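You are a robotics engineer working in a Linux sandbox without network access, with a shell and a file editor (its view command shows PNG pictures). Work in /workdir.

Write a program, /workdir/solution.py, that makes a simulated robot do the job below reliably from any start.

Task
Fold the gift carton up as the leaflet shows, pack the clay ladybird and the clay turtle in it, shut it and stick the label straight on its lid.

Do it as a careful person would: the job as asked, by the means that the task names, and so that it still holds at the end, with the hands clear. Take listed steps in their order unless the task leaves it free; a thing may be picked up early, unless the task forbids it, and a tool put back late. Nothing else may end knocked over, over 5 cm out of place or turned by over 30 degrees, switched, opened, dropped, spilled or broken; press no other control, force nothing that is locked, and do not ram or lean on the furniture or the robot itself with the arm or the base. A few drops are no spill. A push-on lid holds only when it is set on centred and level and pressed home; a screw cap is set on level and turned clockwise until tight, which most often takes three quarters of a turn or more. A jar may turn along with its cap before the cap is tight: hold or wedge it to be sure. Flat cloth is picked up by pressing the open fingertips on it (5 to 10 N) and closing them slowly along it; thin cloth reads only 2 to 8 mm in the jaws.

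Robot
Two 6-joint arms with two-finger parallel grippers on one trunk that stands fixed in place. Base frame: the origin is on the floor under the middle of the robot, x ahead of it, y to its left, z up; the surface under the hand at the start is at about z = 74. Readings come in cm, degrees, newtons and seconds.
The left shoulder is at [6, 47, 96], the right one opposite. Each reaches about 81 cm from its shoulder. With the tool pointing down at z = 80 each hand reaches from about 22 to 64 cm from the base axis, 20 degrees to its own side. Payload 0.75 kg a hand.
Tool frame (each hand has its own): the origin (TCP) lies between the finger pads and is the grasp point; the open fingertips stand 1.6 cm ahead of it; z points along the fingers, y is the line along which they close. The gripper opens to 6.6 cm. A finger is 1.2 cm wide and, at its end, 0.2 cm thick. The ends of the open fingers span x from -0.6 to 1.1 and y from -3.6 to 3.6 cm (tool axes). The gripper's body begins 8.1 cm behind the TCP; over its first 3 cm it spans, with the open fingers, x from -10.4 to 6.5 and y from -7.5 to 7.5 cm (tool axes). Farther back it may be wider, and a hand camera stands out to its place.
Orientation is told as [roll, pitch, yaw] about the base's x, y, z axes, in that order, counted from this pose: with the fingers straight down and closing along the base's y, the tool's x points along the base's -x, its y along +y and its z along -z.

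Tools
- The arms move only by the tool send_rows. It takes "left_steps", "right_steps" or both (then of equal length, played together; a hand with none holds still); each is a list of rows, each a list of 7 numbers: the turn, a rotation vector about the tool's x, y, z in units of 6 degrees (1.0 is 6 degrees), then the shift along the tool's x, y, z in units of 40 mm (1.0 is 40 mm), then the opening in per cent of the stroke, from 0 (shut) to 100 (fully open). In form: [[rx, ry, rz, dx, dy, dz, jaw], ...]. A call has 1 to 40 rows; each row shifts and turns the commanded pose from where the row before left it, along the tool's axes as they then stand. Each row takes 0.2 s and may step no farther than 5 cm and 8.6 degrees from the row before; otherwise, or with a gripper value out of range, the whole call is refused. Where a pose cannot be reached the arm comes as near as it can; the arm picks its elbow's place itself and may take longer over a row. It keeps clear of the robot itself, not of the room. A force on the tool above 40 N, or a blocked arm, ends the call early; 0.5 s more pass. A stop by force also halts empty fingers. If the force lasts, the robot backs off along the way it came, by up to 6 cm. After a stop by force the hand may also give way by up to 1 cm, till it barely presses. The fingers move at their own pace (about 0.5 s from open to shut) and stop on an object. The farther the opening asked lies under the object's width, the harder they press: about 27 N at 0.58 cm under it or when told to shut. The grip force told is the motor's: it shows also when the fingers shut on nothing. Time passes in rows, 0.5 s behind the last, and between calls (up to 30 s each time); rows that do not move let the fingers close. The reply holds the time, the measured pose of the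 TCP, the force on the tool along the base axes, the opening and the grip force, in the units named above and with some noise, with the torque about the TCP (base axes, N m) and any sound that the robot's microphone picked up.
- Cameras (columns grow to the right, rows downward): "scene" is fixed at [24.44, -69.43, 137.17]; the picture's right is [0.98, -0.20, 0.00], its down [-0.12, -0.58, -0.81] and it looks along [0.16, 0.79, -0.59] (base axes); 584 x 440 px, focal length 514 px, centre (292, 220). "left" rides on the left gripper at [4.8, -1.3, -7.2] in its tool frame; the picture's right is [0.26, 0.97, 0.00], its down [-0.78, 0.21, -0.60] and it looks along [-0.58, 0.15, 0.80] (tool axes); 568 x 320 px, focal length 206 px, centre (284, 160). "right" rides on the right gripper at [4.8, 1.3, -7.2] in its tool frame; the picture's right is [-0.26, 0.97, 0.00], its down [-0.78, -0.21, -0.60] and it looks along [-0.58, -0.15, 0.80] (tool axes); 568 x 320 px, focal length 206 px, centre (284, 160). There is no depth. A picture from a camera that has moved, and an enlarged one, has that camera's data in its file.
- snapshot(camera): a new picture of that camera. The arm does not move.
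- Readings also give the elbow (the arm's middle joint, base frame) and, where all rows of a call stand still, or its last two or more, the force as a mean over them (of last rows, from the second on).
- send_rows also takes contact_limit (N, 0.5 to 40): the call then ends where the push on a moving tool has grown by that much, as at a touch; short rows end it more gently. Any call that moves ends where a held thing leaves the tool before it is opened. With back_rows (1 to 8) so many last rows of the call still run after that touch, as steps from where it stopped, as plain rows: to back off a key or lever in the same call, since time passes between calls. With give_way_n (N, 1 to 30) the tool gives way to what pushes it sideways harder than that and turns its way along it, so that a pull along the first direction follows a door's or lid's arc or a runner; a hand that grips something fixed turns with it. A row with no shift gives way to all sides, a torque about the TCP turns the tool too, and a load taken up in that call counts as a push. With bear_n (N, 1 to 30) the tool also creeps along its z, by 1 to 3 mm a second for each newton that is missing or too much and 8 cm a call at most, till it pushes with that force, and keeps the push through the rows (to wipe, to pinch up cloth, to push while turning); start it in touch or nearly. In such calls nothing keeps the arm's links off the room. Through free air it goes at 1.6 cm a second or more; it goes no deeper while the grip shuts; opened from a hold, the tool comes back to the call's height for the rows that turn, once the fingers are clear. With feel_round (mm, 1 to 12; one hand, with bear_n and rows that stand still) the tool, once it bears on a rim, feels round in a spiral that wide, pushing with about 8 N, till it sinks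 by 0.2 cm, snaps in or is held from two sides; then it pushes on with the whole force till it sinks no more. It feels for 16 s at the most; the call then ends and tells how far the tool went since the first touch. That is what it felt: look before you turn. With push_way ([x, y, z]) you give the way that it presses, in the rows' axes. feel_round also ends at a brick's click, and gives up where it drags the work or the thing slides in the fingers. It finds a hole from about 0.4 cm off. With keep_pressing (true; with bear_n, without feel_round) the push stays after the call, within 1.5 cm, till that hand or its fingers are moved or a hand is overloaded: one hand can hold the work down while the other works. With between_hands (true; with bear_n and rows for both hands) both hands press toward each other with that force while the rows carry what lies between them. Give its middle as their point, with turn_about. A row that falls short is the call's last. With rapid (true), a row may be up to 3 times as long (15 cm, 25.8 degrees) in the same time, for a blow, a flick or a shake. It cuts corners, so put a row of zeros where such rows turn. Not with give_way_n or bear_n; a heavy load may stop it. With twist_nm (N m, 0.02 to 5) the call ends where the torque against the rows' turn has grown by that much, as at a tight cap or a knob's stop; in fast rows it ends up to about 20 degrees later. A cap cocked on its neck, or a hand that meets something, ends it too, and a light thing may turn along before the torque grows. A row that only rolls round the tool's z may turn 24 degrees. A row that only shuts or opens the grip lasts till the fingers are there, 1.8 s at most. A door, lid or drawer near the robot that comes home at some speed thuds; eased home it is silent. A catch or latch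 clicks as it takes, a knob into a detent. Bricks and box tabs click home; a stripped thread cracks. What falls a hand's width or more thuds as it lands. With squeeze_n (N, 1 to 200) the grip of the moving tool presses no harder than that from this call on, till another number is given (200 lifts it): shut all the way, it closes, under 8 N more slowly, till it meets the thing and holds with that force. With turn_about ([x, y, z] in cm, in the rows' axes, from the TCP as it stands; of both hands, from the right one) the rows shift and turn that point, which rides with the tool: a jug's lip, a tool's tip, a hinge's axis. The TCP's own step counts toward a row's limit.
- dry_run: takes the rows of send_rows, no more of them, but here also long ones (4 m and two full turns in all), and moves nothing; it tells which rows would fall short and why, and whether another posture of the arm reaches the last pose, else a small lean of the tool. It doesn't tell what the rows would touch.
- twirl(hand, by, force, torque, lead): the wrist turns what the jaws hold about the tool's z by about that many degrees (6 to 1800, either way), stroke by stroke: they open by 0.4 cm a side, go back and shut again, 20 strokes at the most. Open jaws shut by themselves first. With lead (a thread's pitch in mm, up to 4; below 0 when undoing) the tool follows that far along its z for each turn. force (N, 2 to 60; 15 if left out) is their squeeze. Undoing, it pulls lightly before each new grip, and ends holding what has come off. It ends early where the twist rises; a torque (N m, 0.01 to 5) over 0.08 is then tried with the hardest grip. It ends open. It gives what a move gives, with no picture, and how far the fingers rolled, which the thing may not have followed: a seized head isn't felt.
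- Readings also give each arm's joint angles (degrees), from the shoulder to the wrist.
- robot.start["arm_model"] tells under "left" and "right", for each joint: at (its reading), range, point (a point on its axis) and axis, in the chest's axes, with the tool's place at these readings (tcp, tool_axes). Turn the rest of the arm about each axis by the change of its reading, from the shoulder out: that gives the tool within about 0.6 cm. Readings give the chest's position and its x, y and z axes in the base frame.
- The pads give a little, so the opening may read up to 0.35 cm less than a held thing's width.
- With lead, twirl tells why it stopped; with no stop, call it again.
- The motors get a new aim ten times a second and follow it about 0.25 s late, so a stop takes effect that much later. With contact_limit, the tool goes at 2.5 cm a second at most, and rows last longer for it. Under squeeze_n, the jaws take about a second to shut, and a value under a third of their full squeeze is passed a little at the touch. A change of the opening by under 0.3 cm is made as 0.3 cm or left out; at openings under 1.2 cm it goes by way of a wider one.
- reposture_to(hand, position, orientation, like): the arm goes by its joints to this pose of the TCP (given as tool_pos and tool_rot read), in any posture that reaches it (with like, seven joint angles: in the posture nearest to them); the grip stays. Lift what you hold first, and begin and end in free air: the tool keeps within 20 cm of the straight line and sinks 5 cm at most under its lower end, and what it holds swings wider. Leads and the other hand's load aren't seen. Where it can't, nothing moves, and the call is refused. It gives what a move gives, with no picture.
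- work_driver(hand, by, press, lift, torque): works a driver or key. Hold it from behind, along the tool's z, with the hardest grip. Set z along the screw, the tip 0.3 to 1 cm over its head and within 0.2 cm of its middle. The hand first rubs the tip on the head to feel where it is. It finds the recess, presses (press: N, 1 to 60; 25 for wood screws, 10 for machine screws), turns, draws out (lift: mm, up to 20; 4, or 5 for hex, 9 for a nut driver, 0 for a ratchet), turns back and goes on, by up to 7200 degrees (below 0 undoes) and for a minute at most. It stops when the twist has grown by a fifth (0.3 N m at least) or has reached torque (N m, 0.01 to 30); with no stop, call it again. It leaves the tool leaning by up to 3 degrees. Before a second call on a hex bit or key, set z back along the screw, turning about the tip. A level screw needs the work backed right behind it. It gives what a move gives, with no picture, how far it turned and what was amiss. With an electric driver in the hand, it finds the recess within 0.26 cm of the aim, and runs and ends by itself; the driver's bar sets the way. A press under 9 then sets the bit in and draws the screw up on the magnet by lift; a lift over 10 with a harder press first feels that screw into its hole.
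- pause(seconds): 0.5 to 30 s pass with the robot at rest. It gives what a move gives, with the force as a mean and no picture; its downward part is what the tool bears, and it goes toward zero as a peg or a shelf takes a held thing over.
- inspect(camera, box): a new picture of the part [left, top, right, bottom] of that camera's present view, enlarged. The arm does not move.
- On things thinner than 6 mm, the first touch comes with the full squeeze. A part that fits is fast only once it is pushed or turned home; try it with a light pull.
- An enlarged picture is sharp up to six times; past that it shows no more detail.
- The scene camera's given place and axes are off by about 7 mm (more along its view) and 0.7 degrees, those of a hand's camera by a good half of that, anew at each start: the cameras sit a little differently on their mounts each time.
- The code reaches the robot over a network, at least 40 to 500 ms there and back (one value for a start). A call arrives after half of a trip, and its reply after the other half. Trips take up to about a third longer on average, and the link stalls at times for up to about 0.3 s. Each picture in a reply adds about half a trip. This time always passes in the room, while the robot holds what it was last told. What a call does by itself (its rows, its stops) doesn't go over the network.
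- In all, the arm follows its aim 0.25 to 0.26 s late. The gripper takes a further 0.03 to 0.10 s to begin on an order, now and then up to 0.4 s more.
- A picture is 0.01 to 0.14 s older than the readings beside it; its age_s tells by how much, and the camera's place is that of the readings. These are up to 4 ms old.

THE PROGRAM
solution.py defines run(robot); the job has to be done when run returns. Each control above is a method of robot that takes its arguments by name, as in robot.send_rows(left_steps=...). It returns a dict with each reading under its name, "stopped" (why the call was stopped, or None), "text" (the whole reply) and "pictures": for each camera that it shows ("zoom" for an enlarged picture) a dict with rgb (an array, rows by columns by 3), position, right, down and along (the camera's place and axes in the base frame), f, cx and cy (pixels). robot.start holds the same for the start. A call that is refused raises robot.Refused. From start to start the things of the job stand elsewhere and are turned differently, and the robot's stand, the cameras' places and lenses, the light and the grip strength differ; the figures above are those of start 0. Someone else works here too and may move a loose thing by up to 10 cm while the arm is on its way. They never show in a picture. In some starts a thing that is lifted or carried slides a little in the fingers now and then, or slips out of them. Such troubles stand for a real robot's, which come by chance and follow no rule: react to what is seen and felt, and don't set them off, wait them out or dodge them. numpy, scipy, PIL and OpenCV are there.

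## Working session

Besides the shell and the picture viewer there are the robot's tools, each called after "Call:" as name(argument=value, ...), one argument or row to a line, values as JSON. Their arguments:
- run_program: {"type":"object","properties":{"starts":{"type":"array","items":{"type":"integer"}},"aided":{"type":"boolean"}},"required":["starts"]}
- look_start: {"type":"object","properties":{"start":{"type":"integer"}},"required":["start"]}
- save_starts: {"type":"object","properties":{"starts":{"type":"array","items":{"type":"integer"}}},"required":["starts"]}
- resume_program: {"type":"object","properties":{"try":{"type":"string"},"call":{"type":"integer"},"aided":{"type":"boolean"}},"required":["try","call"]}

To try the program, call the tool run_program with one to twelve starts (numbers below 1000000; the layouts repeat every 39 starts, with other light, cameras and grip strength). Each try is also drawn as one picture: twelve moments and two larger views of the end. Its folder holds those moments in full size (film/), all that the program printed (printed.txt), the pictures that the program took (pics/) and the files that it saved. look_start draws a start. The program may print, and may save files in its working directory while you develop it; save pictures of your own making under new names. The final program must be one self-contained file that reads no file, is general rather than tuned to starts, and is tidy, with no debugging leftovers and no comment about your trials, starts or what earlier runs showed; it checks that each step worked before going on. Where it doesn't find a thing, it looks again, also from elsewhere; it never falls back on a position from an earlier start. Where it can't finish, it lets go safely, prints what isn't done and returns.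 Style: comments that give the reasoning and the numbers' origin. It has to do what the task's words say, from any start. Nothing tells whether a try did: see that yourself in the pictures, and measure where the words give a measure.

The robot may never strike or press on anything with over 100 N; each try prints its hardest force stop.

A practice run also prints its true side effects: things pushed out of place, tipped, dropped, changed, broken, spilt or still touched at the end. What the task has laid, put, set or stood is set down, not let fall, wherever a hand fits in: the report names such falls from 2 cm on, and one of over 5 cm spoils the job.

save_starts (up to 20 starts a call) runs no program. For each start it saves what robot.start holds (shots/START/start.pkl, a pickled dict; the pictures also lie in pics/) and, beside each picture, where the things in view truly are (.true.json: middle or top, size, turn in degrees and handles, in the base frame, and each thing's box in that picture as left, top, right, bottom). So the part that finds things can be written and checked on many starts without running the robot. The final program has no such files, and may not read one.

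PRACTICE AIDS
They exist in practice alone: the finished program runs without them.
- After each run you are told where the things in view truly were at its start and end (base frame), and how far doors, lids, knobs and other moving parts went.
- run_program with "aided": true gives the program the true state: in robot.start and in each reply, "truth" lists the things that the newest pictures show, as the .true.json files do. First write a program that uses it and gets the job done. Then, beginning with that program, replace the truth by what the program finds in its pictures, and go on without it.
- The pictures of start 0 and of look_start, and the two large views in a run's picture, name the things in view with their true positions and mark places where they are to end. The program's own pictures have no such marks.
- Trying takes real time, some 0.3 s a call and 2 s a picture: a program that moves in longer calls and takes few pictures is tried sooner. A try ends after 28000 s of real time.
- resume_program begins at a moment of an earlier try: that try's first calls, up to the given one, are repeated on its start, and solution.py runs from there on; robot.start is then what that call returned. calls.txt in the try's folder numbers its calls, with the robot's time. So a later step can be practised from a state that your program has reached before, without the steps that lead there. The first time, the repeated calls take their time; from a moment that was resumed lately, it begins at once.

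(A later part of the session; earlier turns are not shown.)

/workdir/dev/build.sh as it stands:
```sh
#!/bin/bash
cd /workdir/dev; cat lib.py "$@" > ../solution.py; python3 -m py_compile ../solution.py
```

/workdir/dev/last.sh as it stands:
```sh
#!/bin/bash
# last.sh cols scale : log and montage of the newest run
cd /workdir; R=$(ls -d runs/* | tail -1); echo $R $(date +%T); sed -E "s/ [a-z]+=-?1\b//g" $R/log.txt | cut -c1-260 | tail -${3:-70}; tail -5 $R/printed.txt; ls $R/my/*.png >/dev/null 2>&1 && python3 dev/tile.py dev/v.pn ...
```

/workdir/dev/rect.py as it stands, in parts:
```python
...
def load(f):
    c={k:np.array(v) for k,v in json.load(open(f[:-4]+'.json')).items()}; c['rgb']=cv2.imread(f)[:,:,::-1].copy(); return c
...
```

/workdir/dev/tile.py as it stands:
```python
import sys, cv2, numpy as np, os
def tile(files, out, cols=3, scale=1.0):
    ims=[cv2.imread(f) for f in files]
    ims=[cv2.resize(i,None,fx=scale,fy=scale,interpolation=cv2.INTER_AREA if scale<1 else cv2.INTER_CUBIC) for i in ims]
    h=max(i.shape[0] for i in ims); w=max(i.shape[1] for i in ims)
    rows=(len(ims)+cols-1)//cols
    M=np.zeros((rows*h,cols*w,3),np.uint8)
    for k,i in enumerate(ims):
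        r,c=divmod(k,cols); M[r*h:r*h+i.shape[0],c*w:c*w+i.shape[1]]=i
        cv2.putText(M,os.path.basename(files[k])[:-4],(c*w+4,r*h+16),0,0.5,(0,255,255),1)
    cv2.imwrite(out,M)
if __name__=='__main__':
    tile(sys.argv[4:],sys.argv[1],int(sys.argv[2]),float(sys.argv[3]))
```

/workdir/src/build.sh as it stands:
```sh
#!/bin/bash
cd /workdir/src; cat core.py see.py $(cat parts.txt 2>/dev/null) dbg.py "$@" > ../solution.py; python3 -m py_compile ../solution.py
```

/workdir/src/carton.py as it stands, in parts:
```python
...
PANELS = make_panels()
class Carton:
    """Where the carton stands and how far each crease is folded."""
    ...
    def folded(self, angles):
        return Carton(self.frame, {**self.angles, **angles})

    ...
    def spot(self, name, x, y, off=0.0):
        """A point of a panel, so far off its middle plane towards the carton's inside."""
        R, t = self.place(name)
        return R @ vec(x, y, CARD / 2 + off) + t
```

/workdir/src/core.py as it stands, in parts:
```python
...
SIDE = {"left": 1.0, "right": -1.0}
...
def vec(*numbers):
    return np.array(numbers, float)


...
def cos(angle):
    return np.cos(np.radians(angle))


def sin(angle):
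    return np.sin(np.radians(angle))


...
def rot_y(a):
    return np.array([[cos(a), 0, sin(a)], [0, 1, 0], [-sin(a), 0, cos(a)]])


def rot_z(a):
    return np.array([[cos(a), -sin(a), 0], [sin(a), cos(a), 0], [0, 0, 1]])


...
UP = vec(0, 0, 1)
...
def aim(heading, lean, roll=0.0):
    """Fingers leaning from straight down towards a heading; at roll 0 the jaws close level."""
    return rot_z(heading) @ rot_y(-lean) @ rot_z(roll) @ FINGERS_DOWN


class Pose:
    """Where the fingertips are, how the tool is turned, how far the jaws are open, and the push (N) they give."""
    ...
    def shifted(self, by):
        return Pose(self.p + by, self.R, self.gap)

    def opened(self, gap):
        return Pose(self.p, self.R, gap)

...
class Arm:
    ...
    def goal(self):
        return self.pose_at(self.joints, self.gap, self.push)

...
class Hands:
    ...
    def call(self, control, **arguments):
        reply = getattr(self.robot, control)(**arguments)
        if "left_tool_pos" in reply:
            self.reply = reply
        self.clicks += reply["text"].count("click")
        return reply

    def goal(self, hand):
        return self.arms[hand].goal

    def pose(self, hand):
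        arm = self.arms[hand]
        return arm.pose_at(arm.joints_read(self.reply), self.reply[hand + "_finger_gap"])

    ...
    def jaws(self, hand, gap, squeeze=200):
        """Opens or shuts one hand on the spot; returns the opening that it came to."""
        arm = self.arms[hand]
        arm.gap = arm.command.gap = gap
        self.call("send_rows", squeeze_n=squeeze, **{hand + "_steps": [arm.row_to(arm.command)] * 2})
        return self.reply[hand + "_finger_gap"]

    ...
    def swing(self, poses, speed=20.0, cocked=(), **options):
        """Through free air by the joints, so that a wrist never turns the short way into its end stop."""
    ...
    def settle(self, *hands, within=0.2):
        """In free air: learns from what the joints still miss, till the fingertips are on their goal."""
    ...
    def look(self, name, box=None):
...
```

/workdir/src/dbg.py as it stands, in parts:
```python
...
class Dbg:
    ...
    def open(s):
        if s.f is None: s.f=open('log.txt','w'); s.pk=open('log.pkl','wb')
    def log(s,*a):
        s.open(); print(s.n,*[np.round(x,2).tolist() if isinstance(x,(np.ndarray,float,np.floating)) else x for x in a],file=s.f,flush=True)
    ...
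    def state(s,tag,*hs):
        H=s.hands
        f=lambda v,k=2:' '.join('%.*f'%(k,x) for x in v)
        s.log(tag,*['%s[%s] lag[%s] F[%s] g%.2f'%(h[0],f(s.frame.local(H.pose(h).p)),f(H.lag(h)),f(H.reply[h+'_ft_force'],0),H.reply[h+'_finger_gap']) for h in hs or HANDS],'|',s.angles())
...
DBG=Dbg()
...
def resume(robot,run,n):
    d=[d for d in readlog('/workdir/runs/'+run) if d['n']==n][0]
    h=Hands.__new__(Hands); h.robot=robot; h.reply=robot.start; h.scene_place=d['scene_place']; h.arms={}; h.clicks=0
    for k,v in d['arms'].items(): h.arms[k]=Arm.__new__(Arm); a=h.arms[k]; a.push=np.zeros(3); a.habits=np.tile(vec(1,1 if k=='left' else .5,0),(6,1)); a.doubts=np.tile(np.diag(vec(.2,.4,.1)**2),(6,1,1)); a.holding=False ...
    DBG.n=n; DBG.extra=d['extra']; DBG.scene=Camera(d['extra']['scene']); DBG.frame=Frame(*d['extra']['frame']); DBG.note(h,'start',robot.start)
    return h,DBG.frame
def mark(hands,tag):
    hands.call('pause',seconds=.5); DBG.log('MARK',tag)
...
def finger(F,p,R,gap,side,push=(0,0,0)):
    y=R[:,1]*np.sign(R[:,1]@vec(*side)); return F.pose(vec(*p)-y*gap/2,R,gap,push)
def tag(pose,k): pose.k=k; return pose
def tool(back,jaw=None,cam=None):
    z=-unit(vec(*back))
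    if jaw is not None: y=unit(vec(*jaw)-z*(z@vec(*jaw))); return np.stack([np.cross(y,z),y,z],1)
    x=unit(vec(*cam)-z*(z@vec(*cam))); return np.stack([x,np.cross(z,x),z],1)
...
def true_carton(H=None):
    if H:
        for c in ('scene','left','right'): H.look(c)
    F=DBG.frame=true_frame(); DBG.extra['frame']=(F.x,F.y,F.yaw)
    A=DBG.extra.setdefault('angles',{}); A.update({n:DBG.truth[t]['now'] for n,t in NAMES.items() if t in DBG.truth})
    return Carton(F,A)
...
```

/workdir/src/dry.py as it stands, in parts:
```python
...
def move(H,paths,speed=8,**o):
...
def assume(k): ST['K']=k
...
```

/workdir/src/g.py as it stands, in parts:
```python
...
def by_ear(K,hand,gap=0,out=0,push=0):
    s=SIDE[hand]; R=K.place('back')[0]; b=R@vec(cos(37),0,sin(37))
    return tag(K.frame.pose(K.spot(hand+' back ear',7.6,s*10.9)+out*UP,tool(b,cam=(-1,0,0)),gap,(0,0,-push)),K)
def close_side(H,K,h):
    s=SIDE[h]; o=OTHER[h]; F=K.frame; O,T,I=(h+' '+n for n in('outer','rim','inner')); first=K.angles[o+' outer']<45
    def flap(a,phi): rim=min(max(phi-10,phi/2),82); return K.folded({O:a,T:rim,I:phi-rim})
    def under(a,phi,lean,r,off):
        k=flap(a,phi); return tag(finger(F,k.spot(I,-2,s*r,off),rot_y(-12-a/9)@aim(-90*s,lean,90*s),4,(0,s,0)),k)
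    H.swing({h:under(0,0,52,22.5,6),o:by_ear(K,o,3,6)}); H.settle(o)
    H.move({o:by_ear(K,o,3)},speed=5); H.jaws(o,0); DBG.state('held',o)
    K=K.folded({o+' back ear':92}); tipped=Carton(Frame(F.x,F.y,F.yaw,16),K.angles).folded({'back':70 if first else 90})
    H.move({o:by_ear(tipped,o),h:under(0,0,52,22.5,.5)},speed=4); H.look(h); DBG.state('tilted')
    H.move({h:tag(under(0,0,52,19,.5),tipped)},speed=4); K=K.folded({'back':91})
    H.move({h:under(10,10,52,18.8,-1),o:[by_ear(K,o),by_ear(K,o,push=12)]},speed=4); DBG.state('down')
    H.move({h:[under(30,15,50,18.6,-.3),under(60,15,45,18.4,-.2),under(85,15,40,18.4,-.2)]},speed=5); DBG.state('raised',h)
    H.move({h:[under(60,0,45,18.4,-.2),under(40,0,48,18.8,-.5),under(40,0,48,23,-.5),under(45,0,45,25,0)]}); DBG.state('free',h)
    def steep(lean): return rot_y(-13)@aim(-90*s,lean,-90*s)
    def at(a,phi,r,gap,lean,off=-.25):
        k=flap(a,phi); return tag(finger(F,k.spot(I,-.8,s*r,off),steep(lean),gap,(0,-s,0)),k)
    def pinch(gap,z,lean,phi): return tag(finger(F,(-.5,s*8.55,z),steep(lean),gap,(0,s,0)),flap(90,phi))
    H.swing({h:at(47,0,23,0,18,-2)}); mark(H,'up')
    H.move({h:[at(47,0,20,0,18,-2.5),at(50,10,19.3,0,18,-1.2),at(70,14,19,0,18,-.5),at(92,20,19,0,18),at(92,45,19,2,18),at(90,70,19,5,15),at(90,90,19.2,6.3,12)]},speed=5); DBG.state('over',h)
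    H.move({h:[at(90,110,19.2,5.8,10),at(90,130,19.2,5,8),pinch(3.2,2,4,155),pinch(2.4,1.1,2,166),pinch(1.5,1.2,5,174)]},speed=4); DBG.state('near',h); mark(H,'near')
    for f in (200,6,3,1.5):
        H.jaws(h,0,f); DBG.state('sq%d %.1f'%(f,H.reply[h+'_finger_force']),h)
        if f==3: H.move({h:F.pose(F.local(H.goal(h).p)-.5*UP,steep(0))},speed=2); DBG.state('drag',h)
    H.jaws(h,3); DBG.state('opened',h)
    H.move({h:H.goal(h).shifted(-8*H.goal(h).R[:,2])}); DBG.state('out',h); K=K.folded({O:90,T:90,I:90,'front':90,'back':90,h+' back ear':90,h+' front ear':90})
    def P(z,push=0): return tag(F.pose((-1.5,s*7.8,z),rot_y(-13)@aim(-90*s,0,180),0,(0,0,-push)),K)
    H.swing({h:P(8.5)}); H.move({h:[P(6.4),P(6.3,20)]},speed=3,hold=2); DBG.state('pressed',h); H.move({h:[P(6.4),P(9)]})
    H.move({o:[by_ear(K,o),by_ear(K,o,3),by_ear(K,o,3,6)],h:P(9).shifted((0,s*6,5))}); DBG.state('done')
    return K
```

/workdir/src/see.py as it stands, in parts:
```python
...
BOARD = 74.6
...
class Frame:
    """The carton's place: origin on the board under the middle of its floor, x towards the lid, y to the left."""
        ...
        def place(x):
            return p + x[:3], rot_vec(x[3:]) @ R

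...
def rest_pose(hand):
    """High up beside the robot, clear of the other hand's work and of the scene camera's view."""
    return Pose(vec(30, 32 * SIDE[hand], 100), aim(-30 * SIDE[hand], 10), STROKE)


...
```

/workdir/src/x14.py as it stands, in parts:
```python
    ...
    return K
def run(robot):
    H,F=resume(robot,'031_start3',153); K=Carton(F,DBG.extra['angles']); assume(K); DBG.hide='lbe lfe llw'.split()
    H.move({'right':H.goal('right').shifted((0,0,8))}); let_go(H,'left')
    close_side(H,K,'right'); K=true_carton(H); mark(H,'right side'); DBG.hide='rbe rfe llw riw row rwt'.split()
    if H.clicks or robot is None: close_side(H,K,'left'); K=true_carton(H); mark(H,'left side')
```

```bash
cd /workdir/src
python3 - <<'E'
s=open('g.py').read()
s=s[:s.index('def close_side')]+'''def flap(K,h,a,phi): rim=min(max(phi-10,phi/2),82); return K.folded({h+' outer':a,h+' rim':rim,h+' inner':phi-rim})
def under(K,h,a,phi,lean,r,off):
    s=SIDE[h]; k=flap(K,h,a,phi); return tag(finger(K.frame,k.spot(h+' inner',-2,s*r,off),rot_y(-12-a/9)@aim(-90*s,lean,90*s),4,(0,s,0)),k)
def steep(h,lean): return rot_y(-13)@aim(-90*SIDE[h],lean,-90*SIDE[h])
def raise_flap(H,K,h):
    H.move({h:[under(K,h,*a) for a in ((30,15,50,18.6,-.3),(60,15,45,18.4,-.2),(85,15,36,18.4,-.2))]},speed=5); DBG.state('raised',h)
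    H.move({h:[under(K,h,*a) for a in ((60,0,45,18.4,-.2),(40,0,48,18.8,-.5),(40,0,48,23,-.5),(45,0,45,25,0))]}); DBG.state('free',h)
def clamp(K,h,gap=0,z=1.2,lean=2,push=0): return tag(K.frame.pose((-.5,SIDE[h]*7.97,z),steep(h,lean),gap,(0,0,-push)),K)
def roll_over(H,K,h):
    s=SIDE[h]; F=K.frame
    def at(a,phi,r,gap,lean,off=-.25):
        k=flap(K,h,a,phi); return tag(finger(F,k.spot(h+' inner',-.8,s*r,off),steep(h,lean),gap,(0,-s,0)),k)
    def pinch(gap,z,lean,phi): return tag(finger(F,(-.5,s*8.55,z),steep(h,lean),gap,(0,s,0)),flap(K,h,90,phi))
    H.swing({h:at(47,0,23,0,18,-2)}); mark(H,'up')
    H.move({h:[at(47,0,20,0,18,-2.5),at(50,10,19.3,0,18,-1.2),at(70,14,19,0,18,-.5),at(92,20,19,0,18),at(92,45,19,2,18),at(90,70,19,5,15),at(90,90,19.2,6.3,12)]},speed=5); DBG.state('over',h)
    H.move({h:[at(90,110,19.2,5.8,10),at(90,130,19.2,5,8),pinch(3.2,2,4,155),pinch(2.4,1.1,2,166),pinch(1.5,1.2,5,174)]},speed=4); DBG.state('near',h)
    H.jaws(h,0); DBG.state('pinched',h)
    return K.folded({h+' '+n:90 for n in ('outer','rim','inner','back ear','front ear')})
def latch(H,K,h):
    s=SIDE[h]; F=K.frame
    H.move({h:clamp(K,h,z=1.5)}); H.jaws(h,0,3); DBG.state('eased',h)
    H.move({h:clamp(K,h,z=.6)},speed=2); DBG.state('drag',h)
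    H.jaws(h,2); DBG.state('opened',h)
    H.move({h:H.goal(h).shifted(-8*H.goal(h).R[:,2])}); DBG.state('out',h)
    def P(z,push=0): return tag(F.pose((-1.5,s*7.8,z),rot_y(-13)@aim(-90*s,0,180),0,(0,0,-push)),K)
    H.swing({h:P(8.5)}); H.move({h:[P(6.4),P(6.3,20)]},speed=3,hold=2); DBG.state('pressed',h); H.move({h:[P(6.4),P(9)]}); DBG.state('off',h)
'''
open('g.py','w').write(s)
open('x15.py','w').write(s+'''def run(robot):
    H,F=resume(robot,'041_start3',168); K=Carton(F,DBG.extra['angles']).folded({'back':91,'left back ear':92}); assume(flap(K,'right',47,0)); DBG.hide='lbe lfe llw'.split()
    K=roll_over(H,K,'right'); H.move({'right':clamp(K,'right',z=1.7,push=6)})
    H.move({'left':[by_ear(K,'left'),by_ear(K,'left',3),by_ear(K,'left',3,6)]}); DBG.state('alone')
    def nudge(x,z): return F.pose((x,4.5,z),rot_y(-12)@aim(-90,25,90))
    H.move({'left':[nudge(-8,8.5),nudge(-8,4.5)]}); H.move({'left':nudge(-5.3,4.5)},speed=4); DBG.state('nudged'); K=K.folded({'front':90}); assume(K)
    H.move({'left':[nudge(-7,4.5),nudge(-7,9)]}); DBG.state('square')
    high=Carton(Frame(F.x,F.y,F.yaw,0,4.5),K.angles)
    H.swing({'left':under(K,'left',0,0,52,23,7)}); H.move({'right':clamp(high,'right',z=1.7,lean=4),'left':under(K,'left',0,0,52,23,2.2)},speed=5); H.look('left'); H.look('scene'); DBG.state('lifted')
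    H.move({'left':tag(under(K,'left',0,0,52,19,2.2),high)},speed=4)
    H.move({'left':under(K,'left',15,10,52,18.8,-1),'right':[clamp(K,'right',z=1.7),clamp(K,'right',z=1.7,push=10)]},speed=4); DBG.state('down')
    raise_flap(H,K,'left'); K=roll_over(H,K,'left'); mark(H,'both'); latch(H,K,'left')
    H.move({'left':H.goal('left').shifted((0,8,5))}); latch(H,K,'right'); H.move({'right':H.goal('right').shifted((0,-8,5))}); true_carton(H); DBG.state('end'); mark(H,'sides')
''')
E
Q=1 python3 dry.py x15.py 0,0 2>&1 | sed -E 's/,? ?[lr]\.f[+-]\/(left|right) (rim|inner|outer|front ear) -0\.[0-6]//g' | cut -c1-200
```

```text
1 L41<56 l.f+/left back ear -0.4, l.d405/tuck 0.3, [-66, 33, 108, 61, 40, -116] [44, 10, 123, 13, 26, -154]
2 L42<56 l.f+/left back ear -0.4, l.d405/tuck 0.3, [-66, 33, 108, 61, 40, -116] [59, 31, 96, -6, 36, -122]
3 L43<56 l.f+/left back ear -0.4, l.rail/r.rail 0.4, l.d405/tuck 0.3, r.cam/right wing 0.7, [-66, 33, 108, 61, 40, -116] [60, 37, 94, -13, 38, -115]
4 L56 [-66, 33, 108, 61, 40, -116] [61, 38, 91, -14, 43, -114], l.f+/left back ear -0.4, l.rail/r.rail 1.1, l.d405/tuck 0.3
5 L57, l.rail/r.rail 1.2, l.d405/tuck 0.5, [-67, 26, 106, 52, 48, -107] [61, 38, 91, -14, 43, -114]
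6 L59, [-65, 21, 120, 7, 11, -73] [61, 38, 91, -14, 43, -114]
7 L59 [-61, 23, 118, -2, 12, -60] [61, 38, 91, -14, 43, -114], l.f+/front -0.5, l.f-/front -0.3
8 L60, [-63, 15, 118, 2, 19, -66] [61, 38, 91, -14, 43, -114]
9 L62, [-17, 10, 151, -104, 45, 81] [61, 38, 91, -14, 43, -114]
10 L62, r.cam/right wing 0.6, [-17, 23, 150, -115, 50, 97] [60, 32, 92, -12, 46, -117]
11 L63, r.f-/right rim -0.7, r.f-/right inner -0.7, r.cam/right wing 0.6, [-26, 24, 146, -123, 47, 94] [60, 32, 92, -12, 46, -117]
12 L64, [-28, 23, 147, -126, 47, 97] [61, 38, 91, -14, 43, -114]
13 L33<65, [-55, 10, 128, -67, 3, 13] [61, 38, 91, -14, 43, -114], l UNREACH [-55.  10. 128. -67.   3.  13.]
14 L34<65, [-31, -5, 147, -95, 28, 58] [61, 38, 91, -14, 43, -114]
15 L41<65, [-43, 1, 135, -9, 22, 143] [61, 38, 91, -14, 43, -114]
16 L42<65, [-58, 24, 107, 11, 32, 111] [61, 38, 91, -14, 43, -114]
17 L43<65, l.rail/r.rail 0.9, [-59, 31, 105, 17, 34, 105] [61, 38, 91, -14, 43, -114]
18 L48<65 [-59, 32, 103, 17, 38, 104] [61, 38, 91, -14, 43, -114]
19 L49<65 [-59, 33, 103, 18, 37, 103] [61, 38, 91, -14, 43, -114]
20 L51<65, [-61, 22, 104, 15, 48, 105] [61, 38, 91, -14, 43, -114]
21 L53<65, l.rail/tuck 0.4, l.d405/tuck 0.3, [-61, 24, 101, 15, 51, -164] [61, 38, 91, -14, 43, -114]
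22 L53<65 l.rail/tuck 0.5, [-61, 26, 101, 16, 48, -165] [61, 38, 91, -14, 43, -114]
23 L53<65 l.rail/tuck 0.4, [-61, 23, 100, 15, 52, -164] [61, 38, 91, -14, 43, -114]
24 L66, [-54, 7, 113, 14, 53, -156] [61, 38, 91, -14, 43, -114]
25 L48<66 [-54, 7, 113, 14, 53, -156] [61, 38, 91, -14, 43, -114]
26 L49<66 [-54, 7, 113, 14, 53, -156] [61, 39, 91, -15, 42, -113]
27 L51<66 [-54, 7, 113, 14, 53, -156] [62, 28, 93, -13, 51, -114]
28 L53<66 r.rail/tuck 0.4, r.d405/tuck 0.3, [-54, 7, 113, 14, 53, -156] [62, 30, 89, -14, 54, 155]
29 L53<66 r.rail/tuck 0.5, [-54, 7, 113, 14, 53, -156] [62, 33, 90, -14, 51, 156]
30 L53<66 r.rail/tuck 0.4, [-54, 7, 113, 14, 53, -156] [62, 30, 89, -13, 55, 155]
31 L66 [-54, 7, 113, 14, 53, -156] [56, 14, 104, -13, 55, 149]
```

```bash
cd /workdir/src; sed -i 's/rot_y(-12-a\/9)/rot_y(-12+a\/8)/; s/(60,15,45,18.4,-.2),(85,15,36,18.4,-.2)/(60,15,48,18.4,-.2),(85,15,46,18.4,-.2)/; s/rot_y(-13)@aim(-90\*s,0,180)/rot_y(-17)@aim(-90*s,4,180)/' g.py x15.py; Q=1 python3 dry.py x15.py 0,0 2>&1 | sed -E 's/,? ?[lr]\.f[+-]\/(left|right) (rim|inner|outer|front ear) -0\.[0-7]//g' | cut -c1-200 | sed -n '13,15p;21,23p;28,29p'; ./build.sh x15.py
```

```text
13 L33<65, [-43, 14, 125, -83, 29, 26] [61, 38, 91, -14, 43, -114]
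14 L34<65, [-27, -2, 142, -78, 36, 37] [61, 38, 91, -14, 43, -114]
15 L41<65, [-43, 1, 135, -9, 22, 143] [61, 38, 91, -14, 43, -114]
21 L53<65, [-62, 21, 106, 20, 44, -168] [61, 38, 91, -14, 43, -114]
22 L53<65, [-62, 24, 107, 21, 40, -170] [61, 38, 91, -14, 43, -114]
23 L53<65, [-62, 21, 106, 20, 44, -168] [61, 38, 91, -14, 43, -114]
28 L53<66 [-55, 5, 118, 17, 46, -159] [62, 28, 95, -17, 46, 158]
29 L53<66 [-55, 5, 118, 17, 46, -159] [62, 30, 96, -18, 43, 160]
```

```bash
cd /workdir/src; sed -i 's/rot_y(-17)@aim(-90\*s,4,180)/rot_y(-13)@aim(-90*s,4,-40*s)/; s/H.swing({h:P(8.5)}); H.move({h:\[P(6.4)/H.move({h:P(8.5)}); H.move({h:[P(6.4)/' g.py x15.py; Q=1 python3 dry.py x15.py 0,0 2>&1 | sed -E 's/,? ?[lr]\.f[+-]\/(left|right) (rim|inner|outer|front ear) -0\.[0-7]//g' | cut -c1-200 | sed -n '21,31p'; ./build.sh x15.py
```

```text
21 L53<65, [-60, 22, 103, 14, 46, 57] [61, 38, 91, -14, 43, -114]
22 L53<65, [-60, 25, 104, 15, 43, 56] [61, 38, 91, -14, 43, -114]
23 L53<65, [-60, 22, 103, 14, 47, 57] [61, 38, 91, -14, 43, -114], l.rail/tuck 0.7
24 L66, [-54, 6, 115, 12, 49, 66] [61, 38, 91, -14, 43, -114]
25 L48<66 [-54, 6, 115, 12, 49, 66] [61, 38, 91, -14, 43, -114]
26 L49<66 [-54, 6, 115, 12, 49, 66] [61, 39, 91, -15, 42, -113]
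27 L51<66 [-54, 6, 115, 12, 49, 66] [62, 28, 93, -13, 51, -114]
28 L53<66 [-54, 6, 115, 12, 49, 66] [61, 29, 92, -11, 49, -66], r.rail/tuck 0.6
29 L53<66 r.rail/tuck 0.7, [-54, 6, 115, 12, 49, 66] [61, 31, 93, -12, 46, -66]
30 L53<66 r.rail/tuck 0.6, [-54, 6, 115, 12, 49, 66] [61, 29, 91, -11, 50, -67]
31 L66 [-54, 6, 115, 12, 49, 66] [56, 13, 106, -10, 50, -73]
```

Call:
resume_program(
  try="041_start3",
  call=168,
  aided=true,
)

```text
start 3: the program ran to its end; ended at 467 s after 46 calls; force stops 0; side effects: none; picture: runs/042_start3/film.png
truly, at the start (base frame, cm): gift carton middle [33.5, 0.1, 74.7], turned -90.0 degrees; clay ladybird middle [50.1, 21.9, 75.5], turned -81.0 degrees; gift carton inside top [33.9, 0.1, 74.9], turned -90.0 degrees; clay turtle middle [49.0, 34.8, 75.5], turned -90.0 degrees; label middle [43.9, -32.0, 82.1], turned -90.0 degrees; gift carton right outer wall middle [33.4, -11.2, 74.7], turned to 0.0 degrees (shut 90.0, open 0.0); gift carton right wall top middle [33.4, -14.5, 74.7], turned to -0.0 degrees (shut 90.0, open 0.0); gift carton right inner wall middle [33.4, -17.7, 74.7], turned to -0.0 degrees (shut 90.0, open 0.0); gift carton right front ear middle [25.7, -10.0, 74.7], turned to -0.0 degrees (shut 90.0, open 0.0); gift carton right back ear middle [41.1, -10.1, 74.7], turned to 0.0 degrees (shut 90.0, open 0.0); gift carton front wall middle [25.7, 0.1, 74.7], turned to 0.0 degrees (shut 90.0, open 0.0); gift carton back wall middle [41.4, 0.0, 74.7], turned to -0.0 degrees (shut 90.0, open 0.0); blue craft board middle [41.0, 0.0, 74.3], turned -90.0 degrees; gift carton left inner wall middle [33.6, 17.8, 74.7], turned to -0.0 degrees (shut 90.0, open 0.0); gift carton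 right lid wing middle [49.0, -9.3, 74.7], turned to 0.0 degrees (shut 90.0, open 0.0); gift carton left wall top middle [33.5, 14.6, 74.7], turned to -0.0 degrees (shut 90.0, open 0.0)
truly, at the end (base frame, cm): gift carton middle [33.8, 2.3, 74.8], turned -89.0 degrees; clay ladybird middle [50.1, 21.9, 75.5], turned -81.0 degrees; clay turtle middle [49.0, 34.8, 75.5], turned -90.0 degrees; label middle [43.9, -31.9, 82.1], turned -90.0 degrees; gift carton left lid wing middle [38.5, 11.8, 85.4], turned to 0.3 degrees (shut 90.0, open 0.0); gift carton right lid wing middle [38.9, -6.9, 85.4], turned to 0.7 degrees (shut 90.0, open 0.0); gift carton left wall top middle [33.5, 10.3, 80.7], turned to 81.5 degrees (shut 90.0, open 0.0); gift carton right wall top middle [34.0, -5.7, 80.6], turned to 94.9 degrees (shut 90.0, open 0.0); gift carton left outer wall middle [33.5, 10.7, 77.7], turned to 89.6 degrees (shut 90.0, open 0.0); gift carton right outer wall middle [34.0, -6.0, 77.7], turned to 89.6 degrees (shut 90.0, open 0.0); gift carton left inner wall middle [33.6, 10.0, 77.9], turned to 97.7 degrees (shut 90.0, open 0.0); gift carton right inner wall middle [33.9, -5.4, 77.7], turned to 85.1 degrees (shut 90.0, open 0.0); gift carton left back ear middle [36.4, 10.4, 77.6], turned to 89.4 degrees (shut 90.0, open 0.0); gift carton tuck flap middle [38.7, 2.4, 92.7], turned to 0.0 degrees (shut 90.0, open 0.0); gift carton lid middle [38.7, 2.4, 85.4], turned to 0.9 degrees (shut 90.0, open 0.0); gift carton front wall middle [28.8, 2.2, 77.7], turned to 89.2 degrees (shut 90.0, open 0.0)
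truly, parts that move: gift carton right outer wall turns from 90 (shut) to 0 (open) degrees: 0 at the start, 0 to 90 on the way, 89.6 at the end; gift carton right wall top turns from 90 (shut) to 0 (open) degrees: -0 at the start, -0 to 95.1 on the way, 94.9 at the end; gift carton right inner wall turns from 90 (shut) to 0 (open) degrees: -0 at the start, -0 to 111.9 on the way, 85.1 at the end; gift carton right front ear turns from 90 (shut) to 0 (open) degrees: -0 at the start, -0 to 98.3 on the way, 89.4 at the end; gift carton right back ear turns from 90 (shut) to 0 (open) degrees: 0 at the start, 0 to 101.5 on the way, 89.4 at the end; gift carton front wall turns from 90 (shut) to 0 (open) degrees: 0 at the start, 0 to 89.2 on the way, 89.2 at the end; gift carton back wall turns from 90 (shut) to 0 (open) degrees: -0 at the start, -0 to 89.2 on the way, 89.2 at the end; gift carton left inner wall turns from 90 (shut) to 0 (open) degrees: -0 at the start, -0.1 to 108.2 on the way, 97.7 at the end
```

```bash
cd /workdir; dev/last.sh 3 0.7
```

```text
runs/042_start3 13:24:14
170 MARK up
171 over r[-0.70 -6.27 6.03] lag[-0.05 0.12 0.26] F[-6 -9 3] g6.33 | bw=88 rbe=101 rfe=98 riw=13 row=87 rwt=76 C0.2,0.3,0.1 y3 t0
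172 near r[-0.22 -7.67 1.88] lag[0.30 0.14 0.62] F[2 5 1] g1.26 | bw=88 fw=77 rbe=91 rfe=91 riw=106 row=90 rwt=70 C0.2,0.3,0.1 y3 t0
173 pinched r[-0.27 -7.79 1.83] lag[0.25 0.02 0.57] F[4 5 -1] g0.93 | bw=88 fw=77 rbe=90 rfe=90 riw=112 row=90 rwt=68 C0.1,0.3,0.1 y3 t0
175 alone l[1.91 7.83 8.76] lag[-0.05 -0.07 -0.04] F[-1 -0 -7] g3.00 r[-0.39 -7.91 1.81] lag[0.11 0.07 0.11] F[-1 -3 8] g0.85 | fw=77 rbe=90 rfe=90 riw=112 row=90 rwt=68 C0.2,0.3,0.3 y2 t1
177 nudged l[-5.93 4.63 4.28] lag[-0.63 0.13 -0.22] F[-10 10 6] g0.00 r[-0.29 -8.13 1.80] lag[0.21 -0.16 0.10] F[0 -3 10] g0.85 | bw=87 fw=78 rbe=90 rfe=90 riw=112 row=90 rwt=68 C0.9,-0.0,0.2 y-2 t0
178 square l[-6.90 4.45 8.97] lag[0.10 -0.04 -0.03] F[1 -0 -7] g0.00 r[-0.29 -8.12 1.81] lag[0.21 -0.15 0.11] F[1 -3 11] g0.85 | bw=87 fw=79 rbe=90 rfe=90 riw=112 row=90 rwt=68 C0.9,-0.1,0.2 y-2 t0
182 lifted l[-2.33 21.93 3.95] lag[-0.01 0.16 0.06] F[-5 2 5] g4.00 r[-0.48 -8.13 6.05] lag[0.02 -0.16 -0.15] F[6 9 -7] g0.85 | bw=87 fw=80 low=-2 rbe=90 rfe=90 riw=111 row=90 rwt=69 C0.5,-0.0,4.8 y0 t3
184 down l[-2.38 17.55 4.01] lag[-0.10 0.17 -0.21] F[-2 1 -9] g4.00 r[-0.66 -8.04 1.77] lag[-0.16 -0.07 0.07] F[-3 -4 15] g0.81 | bw=87 fw=80 liw=4 low=8 lwt=4 rbe=90 rfe=90 riw=110 row=90 rwt=70 C0.3,0.1,0.5 y0 t2
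185 raised l[-1.99 7.08 11.52] lag[0.04 0.10 -0.12] F[-5 7 2] g4.00 | fw=80 liw=5 low=84 lwt=6 rbe=90 rfe=90 riw=110 row=90 rwt=70 C0.3,0.1,0.5 y-1 t3
186 free l[-2.14 18.91 13.15] lag[0.01 0.21 -0.21] F[1 1 -6] g4.00 | bw=87 fw=80 rbe=90 rfe=90 riw=110 row=90 rwt=70 C0.3,0.1,0.5 y-1 t2
188 MARK up
189 over l[-0.69 6.26 5.91] lag[-0.04 -0.13 0.13] F[-4 7 3] g6.33 | fw=80 liw=12 low=89 lwt=78 rbe=90 rfe=89 riw=109 row=90 rwt=71 C0.4,0.1,0.3 y-1 t1
190 near l[-0.31 7.76 1.93] lag[0.21 -0.04 0.66] F[3 -4 5] g1.55 | fw=80 liw=95 low=89 lwt=76 rbe=90 rfe=90 riw=109 row=90 rwt=71 C0.4,0.1,0.1 y-1 t0
191 pinched l[-0.29 7.94 1.88] lag[0.23 0.14 0.61] F[1 1 6] g1.04 | fw=80 liw=108 low=90 lwt=70 rbe=90 rfe=90 riw=109 row=90 rwt=71 C0.4,0.1,0.1 y-1 t0
192 MARK both
194 eased l[-0.28 8.04 1.85] lag[0.22 0.07 0.35] F[-4 9 6] g0.89 | fw=81 liw=104 low=90 lwt=76 rbe=90 rfe=90 riw=109 row=90 rwt=71 C0.4,0.1,0.1 y-1 t0
195 drag l[-0.28 8.02 0.94] lag[0.22 0.05 0.34] F[-3 6 7] g0.96 | fw=81 liw=104 low=90 lwt=76 rbe=90 rfe=90 riw=109 row=90 rwt=71 C0.4,0.1,0.1 y-1 t0
196 opened l[-0.41 7.88 0.73] lag[0.09 -0.09 0.13] F[-1 3 4] g2.04 | fw=81 liw=104 low=90 lwt=75 rbe=90 rfe=89 riw=108 row=90 rwt=73 C0.4,0.1,0.3 y-1 t1
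197 out l[-2.49 8.28 8.24] lag[-0.19 0.02 -0.15] F[0 -0 -7] g2.04 | fw=81 liw=104 low=90 lwt=75 rbe=89 rfe=89 riw=107 row=90 rwt=73 C0.4,0.1,0.3 y-1 t1
199 !! ['heard: click']
199 pressed l[-1.58 8.15 6.22] lag[-0.08 0.35 -0.08] F[2 0 22] g0.00 | fw=81 liw=98 low=89 lwt=81 rbe=89 rfe=89 riw=107 row=90 rwt=73 C0.4,0.1,0.1 y-1 t0
200 off l[-1.42 8.02 8.72] lag[0.08 0.22 -0.28] F[2 -1 -7] g0.00 | fw=87 liw=98 low=90 lwt=82 rbe=89 rfe=89 riw=105 row=90 rwt=75 C0.4,0.1,0.3 y-1 t1
203 eased r[-0.54 -7.84 1.74] lag[-0.04 0.13 0.24] F[-2 -3 4] g0.93 | bw=88 fw=87 lwt=82 rbe=89 rfe=89 riw=105 row=90 rwt=76 C0.3,0.3,0.4 y0 t1
204 drag r[-0.51 -7.82 0.91] lag[-0.02 0.15 0.31] F[-3 -4 6] g0.96 | bw=88 fw=88 lwt=82 rbe=89 rfe=89 riw=105 row=90 rwt=75 C0.4,0.3,0.1 y0 t0
205 opened r[-0.56 -7.73 0.81] lag[-0.06 0.24 0.21] F[-1 -0 3] g1.96 | bw=88 fw=88 lwt=82 rbe=89 rfe=89 riw=105 row=90 rwt=74 C0.4,0.2,0.1 y0 t0
206 out r[-2.37 -8.20 8.45] lag[-0.08 0.05 0.06] F[3 7 -4] g1.96 | bw=88 fw=88 lwt=82 rbe=89 rfe=89 riw=105 row=90 rwt=74 C0.4,0.2,0.1 y0 t0
208 !! ['heard: click']
208 pressed r[-1.52 -8.26 6.04] lag[-0.01 -0.46 -0.26] F[6 6 23] g0.00 | bw=89 fw=89 lwt=82 rbe=89 rfe=89 riw=85 row=90 rwt=95 C0.4,0.2,0.5 y0 t2
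209 off r[-1.36 -7.95 9.12] lag[0.14 -0.15 0.12] F[1 1 -6] g0.00 | bw=89 fw=89 lwt=82 rbe=89 rfe=89 riw=85 row=90 rwt=95 C0.3,-0.0,0.2 y0 t0
213 end l[-1.71 16.25 13.84] lag[-0.27 0.41 -0.16] F[3 -3 -2] g0.00 r[-2.21 -15.92 14.00] lag[-0.06 -0.16 0.00] F[5 7 -3] g0.00 | fw=89 liw=98 low=90 lwt=82 riw=85 row=90 rwt=95 C0.0,0.0,0.2 y-1 t0
214 MARK sides
```

```bash
cd /workdir
python3 - <<'E'
import json,glob
for f in glob.glob('shots/3/pics/*.true.json'):
    d=json.load(open(f)); d=d if isinstance(d,list) else d.get('things',d)
    for t in d:
        if 'clay' in t['name'] or t['name']=='label' or 'inside' in t['name']: print(f[-20:],t)
E
ls runs/042_start3/my; python3 dev/tile.py dev/v.png 2 1.0 runs/042_start3/my/21[123].png
```

```text
/000_scene.true.json {'name': 'clay ladybird', 'centre': [50.1, 21.9, 75.5], 'size': [5.4, 3.8, 1.8], 'yaw': -81.0, 'tilt': 0, 'foot_top_z': [74.6, 76.4], 'box': [285, 184, 302, 201]}
/000_scene.true.json {'name': 'gift carton inside', 'top': [33.9, 0.1, 74.9], 'size': [12.2, 7.1], 'yaw': -90.0}
/000_scene.true.json {'name': 'clay turtle', 'centre': [49.0, 34.8, 75.5], 'size': [5.8, 4.2, 1.8], 'yaw': -90.0, 'tilt': 0, 'foot_top_z': [74.6, 76.4], 'box': [268, 157, 286, 173]}
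/000_scene.true.json {'name': 'label', 'centre': [43.9, -32.0, 82.1], 'size': [5.0, 7.5, 0.0], 'yaw': -90.0, 'tilt': 0, 'foot_top_z': [82.1, 82.2], 'box': [316, 355, 380, 398]}
/000_right.true.json {'name': 'clay ladybird', 'centre': [50.1, 21.9, 75.5], 'size': [5.4, 3.8, 1.8], 'yaw': -81.0, 'tilt': 0, 'foot_top_z': [74.6, 76.4], 'box': [493, 108, 516, 114]}
/000_right.true.json {'name': 'gift carton inside', 'top': [33.9, 0.1, 74.9], 'size': [12.2, 7.1], 'yaw': -90.0}
/000_right.true.json {'name': 'clay turtle', 'centre': [49.0, 34.8, 75.5], 'size': [5.8, 4.2, 1.8], 'yaw': -90.0, 'tilt': 0, 'foot_top_z': [74.6, 76.4]}
/000_right.true.json {'name': 'label', 'centre': [43.9, -32.0, 82.1], 'size': [5.0, 7.5, 0.0], 'yaw': -90.0, 'tilt': 0, 'foot_top_z': [82.1, 82.2], 'box': [158, 121, 198, 158]}
s/000_left.true.json {'name': 'clay ladybird', 'centre': [50.1, 21.9, 75.5], 'size': [5.4, 3.8, 1.8], 'yaw': -81.0, 'tilt': 0, 'foot_top_z': [74.6, 76.4], 'box': [245, 104, 272, 123]}
s/000_left.true.json {'name': 'gift carton inside', 'top': [33.9, 0.1, 74.9], 'size': [12.2, 7.1], 'yaw': -90.0}
s/000_left.true.json {'name': 'clay turtle', 'centre': [49.0, 34.8, 75.5], 'size': [5.8, 4.2, 1.8], 'yaw': -90.0, 'tilt': 0, 'foot_top_z': [74.6, 76.4], 'box': [308, 109, 336, 129]}
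s/000_left.true.json {'name': 'label', 'centre': [43.9, -32.0, 82.1], 'size': [5.0, 7.5, 0.0], 'yaw': -90.0, 'tilt': 0, 'foot_top_z': [82.1, 82.2]}
181.pkl
181.png
182.pkl
182.png
211.pkl
211.png
212.pkl
212.png
213.pkl
213.png
```

View /workdir/dev/v.png

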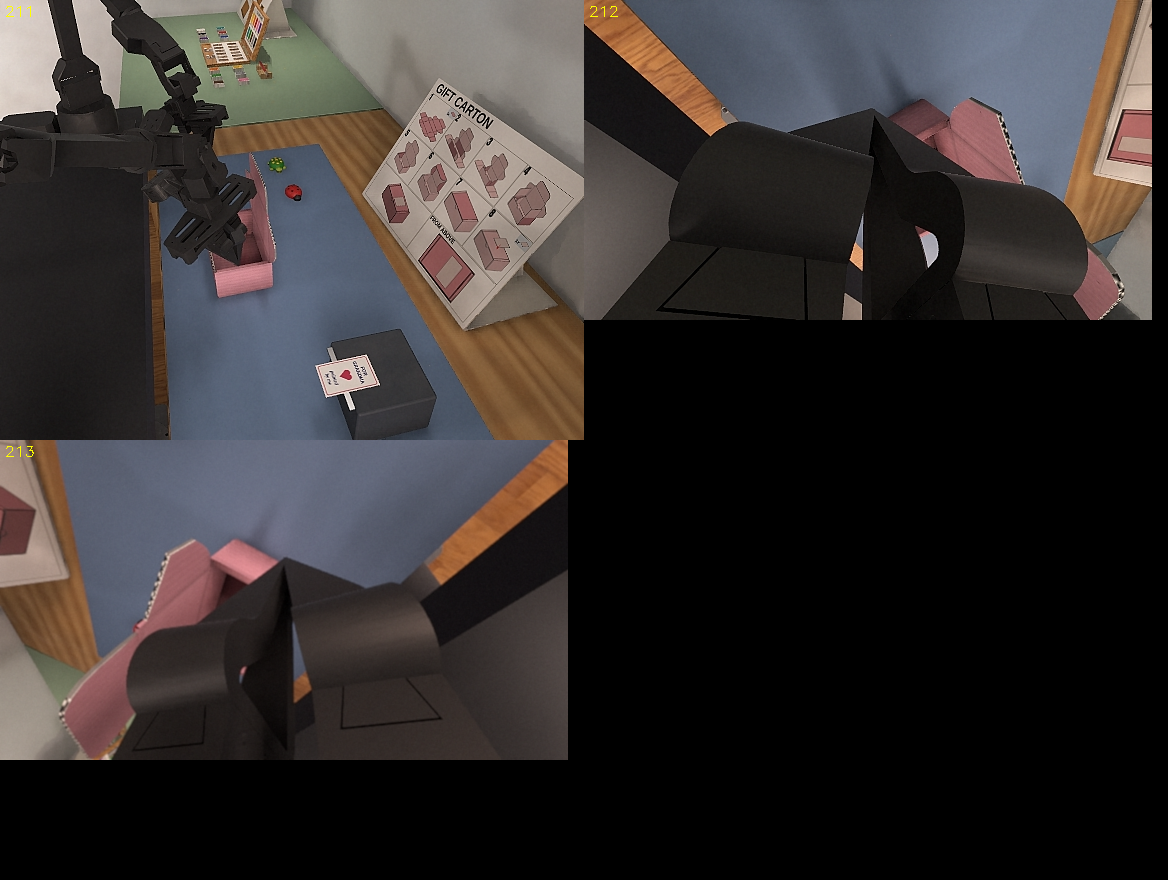

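```bash
cd /workdir/src; cat >> g.py <<'E'
def pack(H,K,name,y):
    F=K.frame; h='left'; A=H.arms[h]; t=DBG.truth[name]; R0=rot_y(-18)@aim(-90,0,-90); d=(t['yaw']+135)%180-135
    g=Pose((*t['centre'][:2],BOARD+.4),rot_z(d)@R0,6.6)
    H.swing({h:g.shifted(9*UP)}); H.look(h); H.move({h:g.shifted(3.5*UP)}); H.settle(h); H.look(h); H.move({h:g},speed=5); w=H.jaws(h,0,5); DBG.state('got',h); A.holding=True
    H.move({h:g.opened(0).shifted(9*UP)}); H.look(h); H.swing({h:F.pose((-2,18,10),R0)},speed=14); H.move({h:[F.pose((-1,y,9),R0),F.pose((.2,y,5.5),R0)]}); H.settle(h)
    H.move({h:F.pose((.3,y,.7),R0)},speed=4); A.holding=False; H.jaws(h,w+.9); DBG.state('set',h); H.move({h:[F.pose((.2,y,5.5),R0,w+.9),F.pose((-1,y,9),R0,6.6)]}); H.look(h); DBG.log(DBG.truth[name])
    H.move({h:F.pose((-2,18,10),R0,6.6)},speed=14)
def anchor(H,K,h):
    H.swing({h:clamp(K,h,3.5,9).shifted((-1,0,0))}); H.settle(h); H.move({h:[clamp(K,h,3.5,6),clamp(K,h,3,2.5)]},speed=6); H.jaws(h,0); H.move({h:clamp(K,h,0,2.5,push=14)}); DBG.state('anchor',h)
def unanchor(H,K,h):
    H.move({h:[clamp(K,h,0,2.5),clamp(K,h,2.5,2.5),clamp(K,h,2.5,7.5).shifted((-1,0,0)),clamp(K,h,2.5,9).shifted((-2,8*SIDE[h],0))]})
def tuck(H,K,h):
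    s=SIDE[h]; F=K.frame
    def at(a,gap=0,out=0,lid=0):
        k=K.folded({'tuck':a,'lid':lid}); u=k.place('tuck')[0][:,0]; b=cos(10)*vec(0,s,0)+sin(10)*u
        return tag(F.pose(k.spot('tuck',24.3,s*4.8)+out*b,tool(b,cam=u),gap),k)
    H.swing({h:at(0,5,9)},cocked=[h]); H.settle(h); H.look(h); H.move({h:at(0,5)}); H.jaws(h,0); DBG.state('tuck0')
    for aa in ((20,40,60),(80,100,120),(135,150,160)): H.move({h:[at(a) for a in aa]},speed=5); DBG.state('tuck%d'%aa[-1])
    H.look('scene'); H.call('pause',seconds=8); H.move({h:[at(a) for a in (140,120,100,85)]+[at(85,3),at(85,3,10)]},speed=6); H.look(h); DBG.state('tuck free',h)
    return K.folded({'tuck':85})
def wing(H,K,h):
    s=SIDE[h]; F=K.frame; W=h+' wing'
    def held(a,gap=0,out=0):
        k=K.folded({W:a}); R=aim(-s*(90-a),60); return tag(F.pose(k.spot(W,15.8,s*9.9)-out*R[:,2],R,gap),k)
    H.swing({h:held(0,5,6)},cocked=[h]); H.settle(h); H.look(h); H.move({h:held(0,5)}); H.jaws(h,0); DBG.state('wing0')
    for aa in ((20,40,60),(80,100)): H.move({h:[held(a) for a in aa]},speed=5); DBG.state('wing%d'%aa[-1])
    H.move({h:[held(80),held(55),held(55,2.5),held(55,2.5,4.5)]}); DBG.state('wing free',h)
    R=aim(-90*s,60)
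    def at(a,gap,r=3.3,off=-.2,out=0):
        k=K.folded({W:a}); return tag(finger(F,k.spot(W,15.8,s*(7.2+r),off)+out*vec(0,s,0),R,gap,(-1,0,0)),k)
    def pinch(gap,y,a): return tag(finger(F,K.spot('lid',15.8,s*y,-.15),R,gap,(1,0,0)),K.folded({W:a}))
    H.move({h:[tag(at(20,0,out=4),K.folded({W:50})),tag(at(20,0),K.folded({W:50})),at(55,1,3.4,0),at(70,3),at(90,5.5),at(110,5.5),at(130,5)]},speed=5); DBG.state('w130')
    H.move({h:[pinch(2.8,4.6,135),pinch(.9,4.2,160)]},speed=3,hold=2); H.look(h); DBG.state('pinched'); H.call('pause',seconds=3)
    H.move({h:[at(130,5),at(100,5.5,off=-.4),at(95,5.5,off=-.4,out=6)]},speed=6); DBG.state('wout',h)
    return K.folded({W:95})
E
cp g.py x16.py; cat >> x16.py <<'E'
def run(robot):
    H,F=resume(robot,'042_start3',214); K=Carton(F,{n:90 for n in PANELS if n not in('lid','tuck','left wing','right wing')}); assume(K); DBG.hide='lbe lfe rbe rfe liw riw low row fw bw'.split()
    H.swing({'right':rest_pose('right')}); pack(H,K,'clay ladybird',-2.6); pack(H,K,'clay turtle',2.6); mark(H,'packed')
    anchor(H,K,'right'); K=tuck(H,K,'left'); mark(H,'tuck'); K=wing(H,K,'left'); mark(H,'wing'); true_carton(H); DBG.state('end')
E
Q=1 python3 dry.py x16.py 0,0 2>&1 | sed -E 's/,? ?[lr]\.f[+-]\/(left|right) (rim|inner|outer|front ear|back ear) -0\.[0-7]//g' | cut -c1-200
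```

```text
1 L91 [-53, 6, 115, 11, 48, 70] [32, -20, 120, 0, 71, 2]
2 L57<91 [-23, 31, 88, -19, 53, -112] [32, -20, 120, 0, 71, 2]
3 L57<91 [-23, 36, 90, -21, 46, -108] [32, -20, 120, 0, 71, 2]
4 L57<91 [-23, 40, 90, -23, 42, -106] [32, -20, 120, 0, 71, 2]
5 L58<91 [-23, 31, 88, -19, 53, -112] [32, -20, 120, 0, 71, 2]
6 L58<91 [-56, 8, 123, 23, 41, 106] [32, -20, 120, 0, 71, 2]
7 L58<91 [-66, 44, 72, 20, 59, 103] [32, -20, 120, 0, 71, 2]
8 L59<91 [-66, 49, 73, 21, 53, 101] [32, -20, 120, 0, 71, 2]
9 L59<91 [-67, 40, 72, 19, 63, 103] [32, -20, 120, 0, 71, 2]
10 L60<91 [-56, 8, 123, 23, 41, 106] [32, -20, 120, 0, 71, 2]
11 L57<91 [-7, 25, 98, -21, 57, -85] [32, -20, 120, 0, 71, 2]
12 L57<91 [-7, 31, 100, -24, 49, -81] [32, -20, 120, 0, 71, 2]
13 L57<91 [-7, 36, 100, -26, 45, -79] [32, -20, 120, 0, 71, 2]
14 L58<91 [-7, 25, 98, -21, 57, -85] [32, -20, 120, 0, 71, 2]
15 L58<91 [-56, 8, 123, 23, 41, 106] [32, -20, 120, 0, 71, 2]
16 L58<91 [-64, 35, 88, 21, 51, 102] [32, -20, 120, 0, 71, 2]
17 L59<91 [-64, 41, 89, 23, 45, 99] [32, -20, 120, 0, 71, 2]
18 L59<91 [-65, 31, 88, 20, 55, 103] [32, -20, 120, 0, 71, 2]
19 L60<91 [-56, 8, 123, 23, 41, 106] [32, -20, 120, 0, 71, 2]
20 L62<92 [-56, 8, 123, 23, 41, 106] [62, 29, 91, -13, 53, -113]
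21 L62<92 [-56, 8, 123, 23, 41, 106] [61, 36, 92, -15, 44, -111]
22 L62<92 [-56, 8, 123, 23, 41, 106] [61, 36, 92, -15, 44, -111]
23 L70<92, [-30, -10, 115, 52, 14, 124] [61, 36, 92, -15, 44, -111]
24 L70<92, [-17, 18, 125, 82, -71, 142] [61, 36, 92, -15, 44, -111]
25 L70<92, [-30, 25, 116, 71, -63, 143] [61, 36, 92, -15, 44, -111]
26 L71<92, l JUMP [ -33.   23.  123.   60.  -61. -179.], l UNREACH [ -33.   23.  123.   60.  -61. -179.], [-36, 25, 128, 49, -66, -139] [61, 36, 92, -15, 44, -111]
27 L71<92, r.wrist/tuck 0.2, r.rail/tuck 0.5, [-36, 40, 125, 44, -84, -71] [61, 36, 92, -15, 44, -111]
28 L71<92, l.f+/left wing -1.3, [-32, 47, 116, 52, -89, -34] [61, 36, 92, -15, 44, -111]
29 L72<92 l.f+/left wing -0.9, r.rail/tuck 0.5, r.wrist/tuck 0.2, [-22, 26, 143, 58, -83, -104] [61, 36, 92, -15, 44, -111]
30 L78<92, r.wrist/tuck 0.4, [-19, 17, 123, 96, -55, -47] [61, 36, 92, -15, 44, -111]
31 L78<92, r.wrist/tuck 0.4, [-27, 25, 119, 87, -50, -43] [61, 36, 92, -15, 44, -111]
32 L79<92, r.wrist/tuck 0.4, [-63, 19, 131, -54, -38, 28] [61, 36, 92, -15, 44, -111]
33 L79<92, r.wrist/tuck 0.4, l.rail/r.rail 0.4, [-74, 34, 100, -110, -67, 51] [61, 36, 92, -15, 44, -111]
34 L80<92 l.rail/r.rail 1.1, r.wrist/tuck 0.4, [-64, 9, 140, -49, -36, 27] [61, 36, 92, -15, 44, -111]
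35 L85<92, r.wrist/tuck 0.4, [-33, 27, 113, 85, -46, -47] [61, 36, 92, -15, 44, -111]
36 L86<92, r.wrist/tuck 0.4, [-35, 28, 112, 84, -45, -47] [61, 36, 92, -15, 44, -111], l.f-/left wing -0.3
37 L87<92, r.wrist/tuck 0.4, [-22, 22, 124, 89, -52, -40] [61, 36, 92, -15, 44, -111]
```

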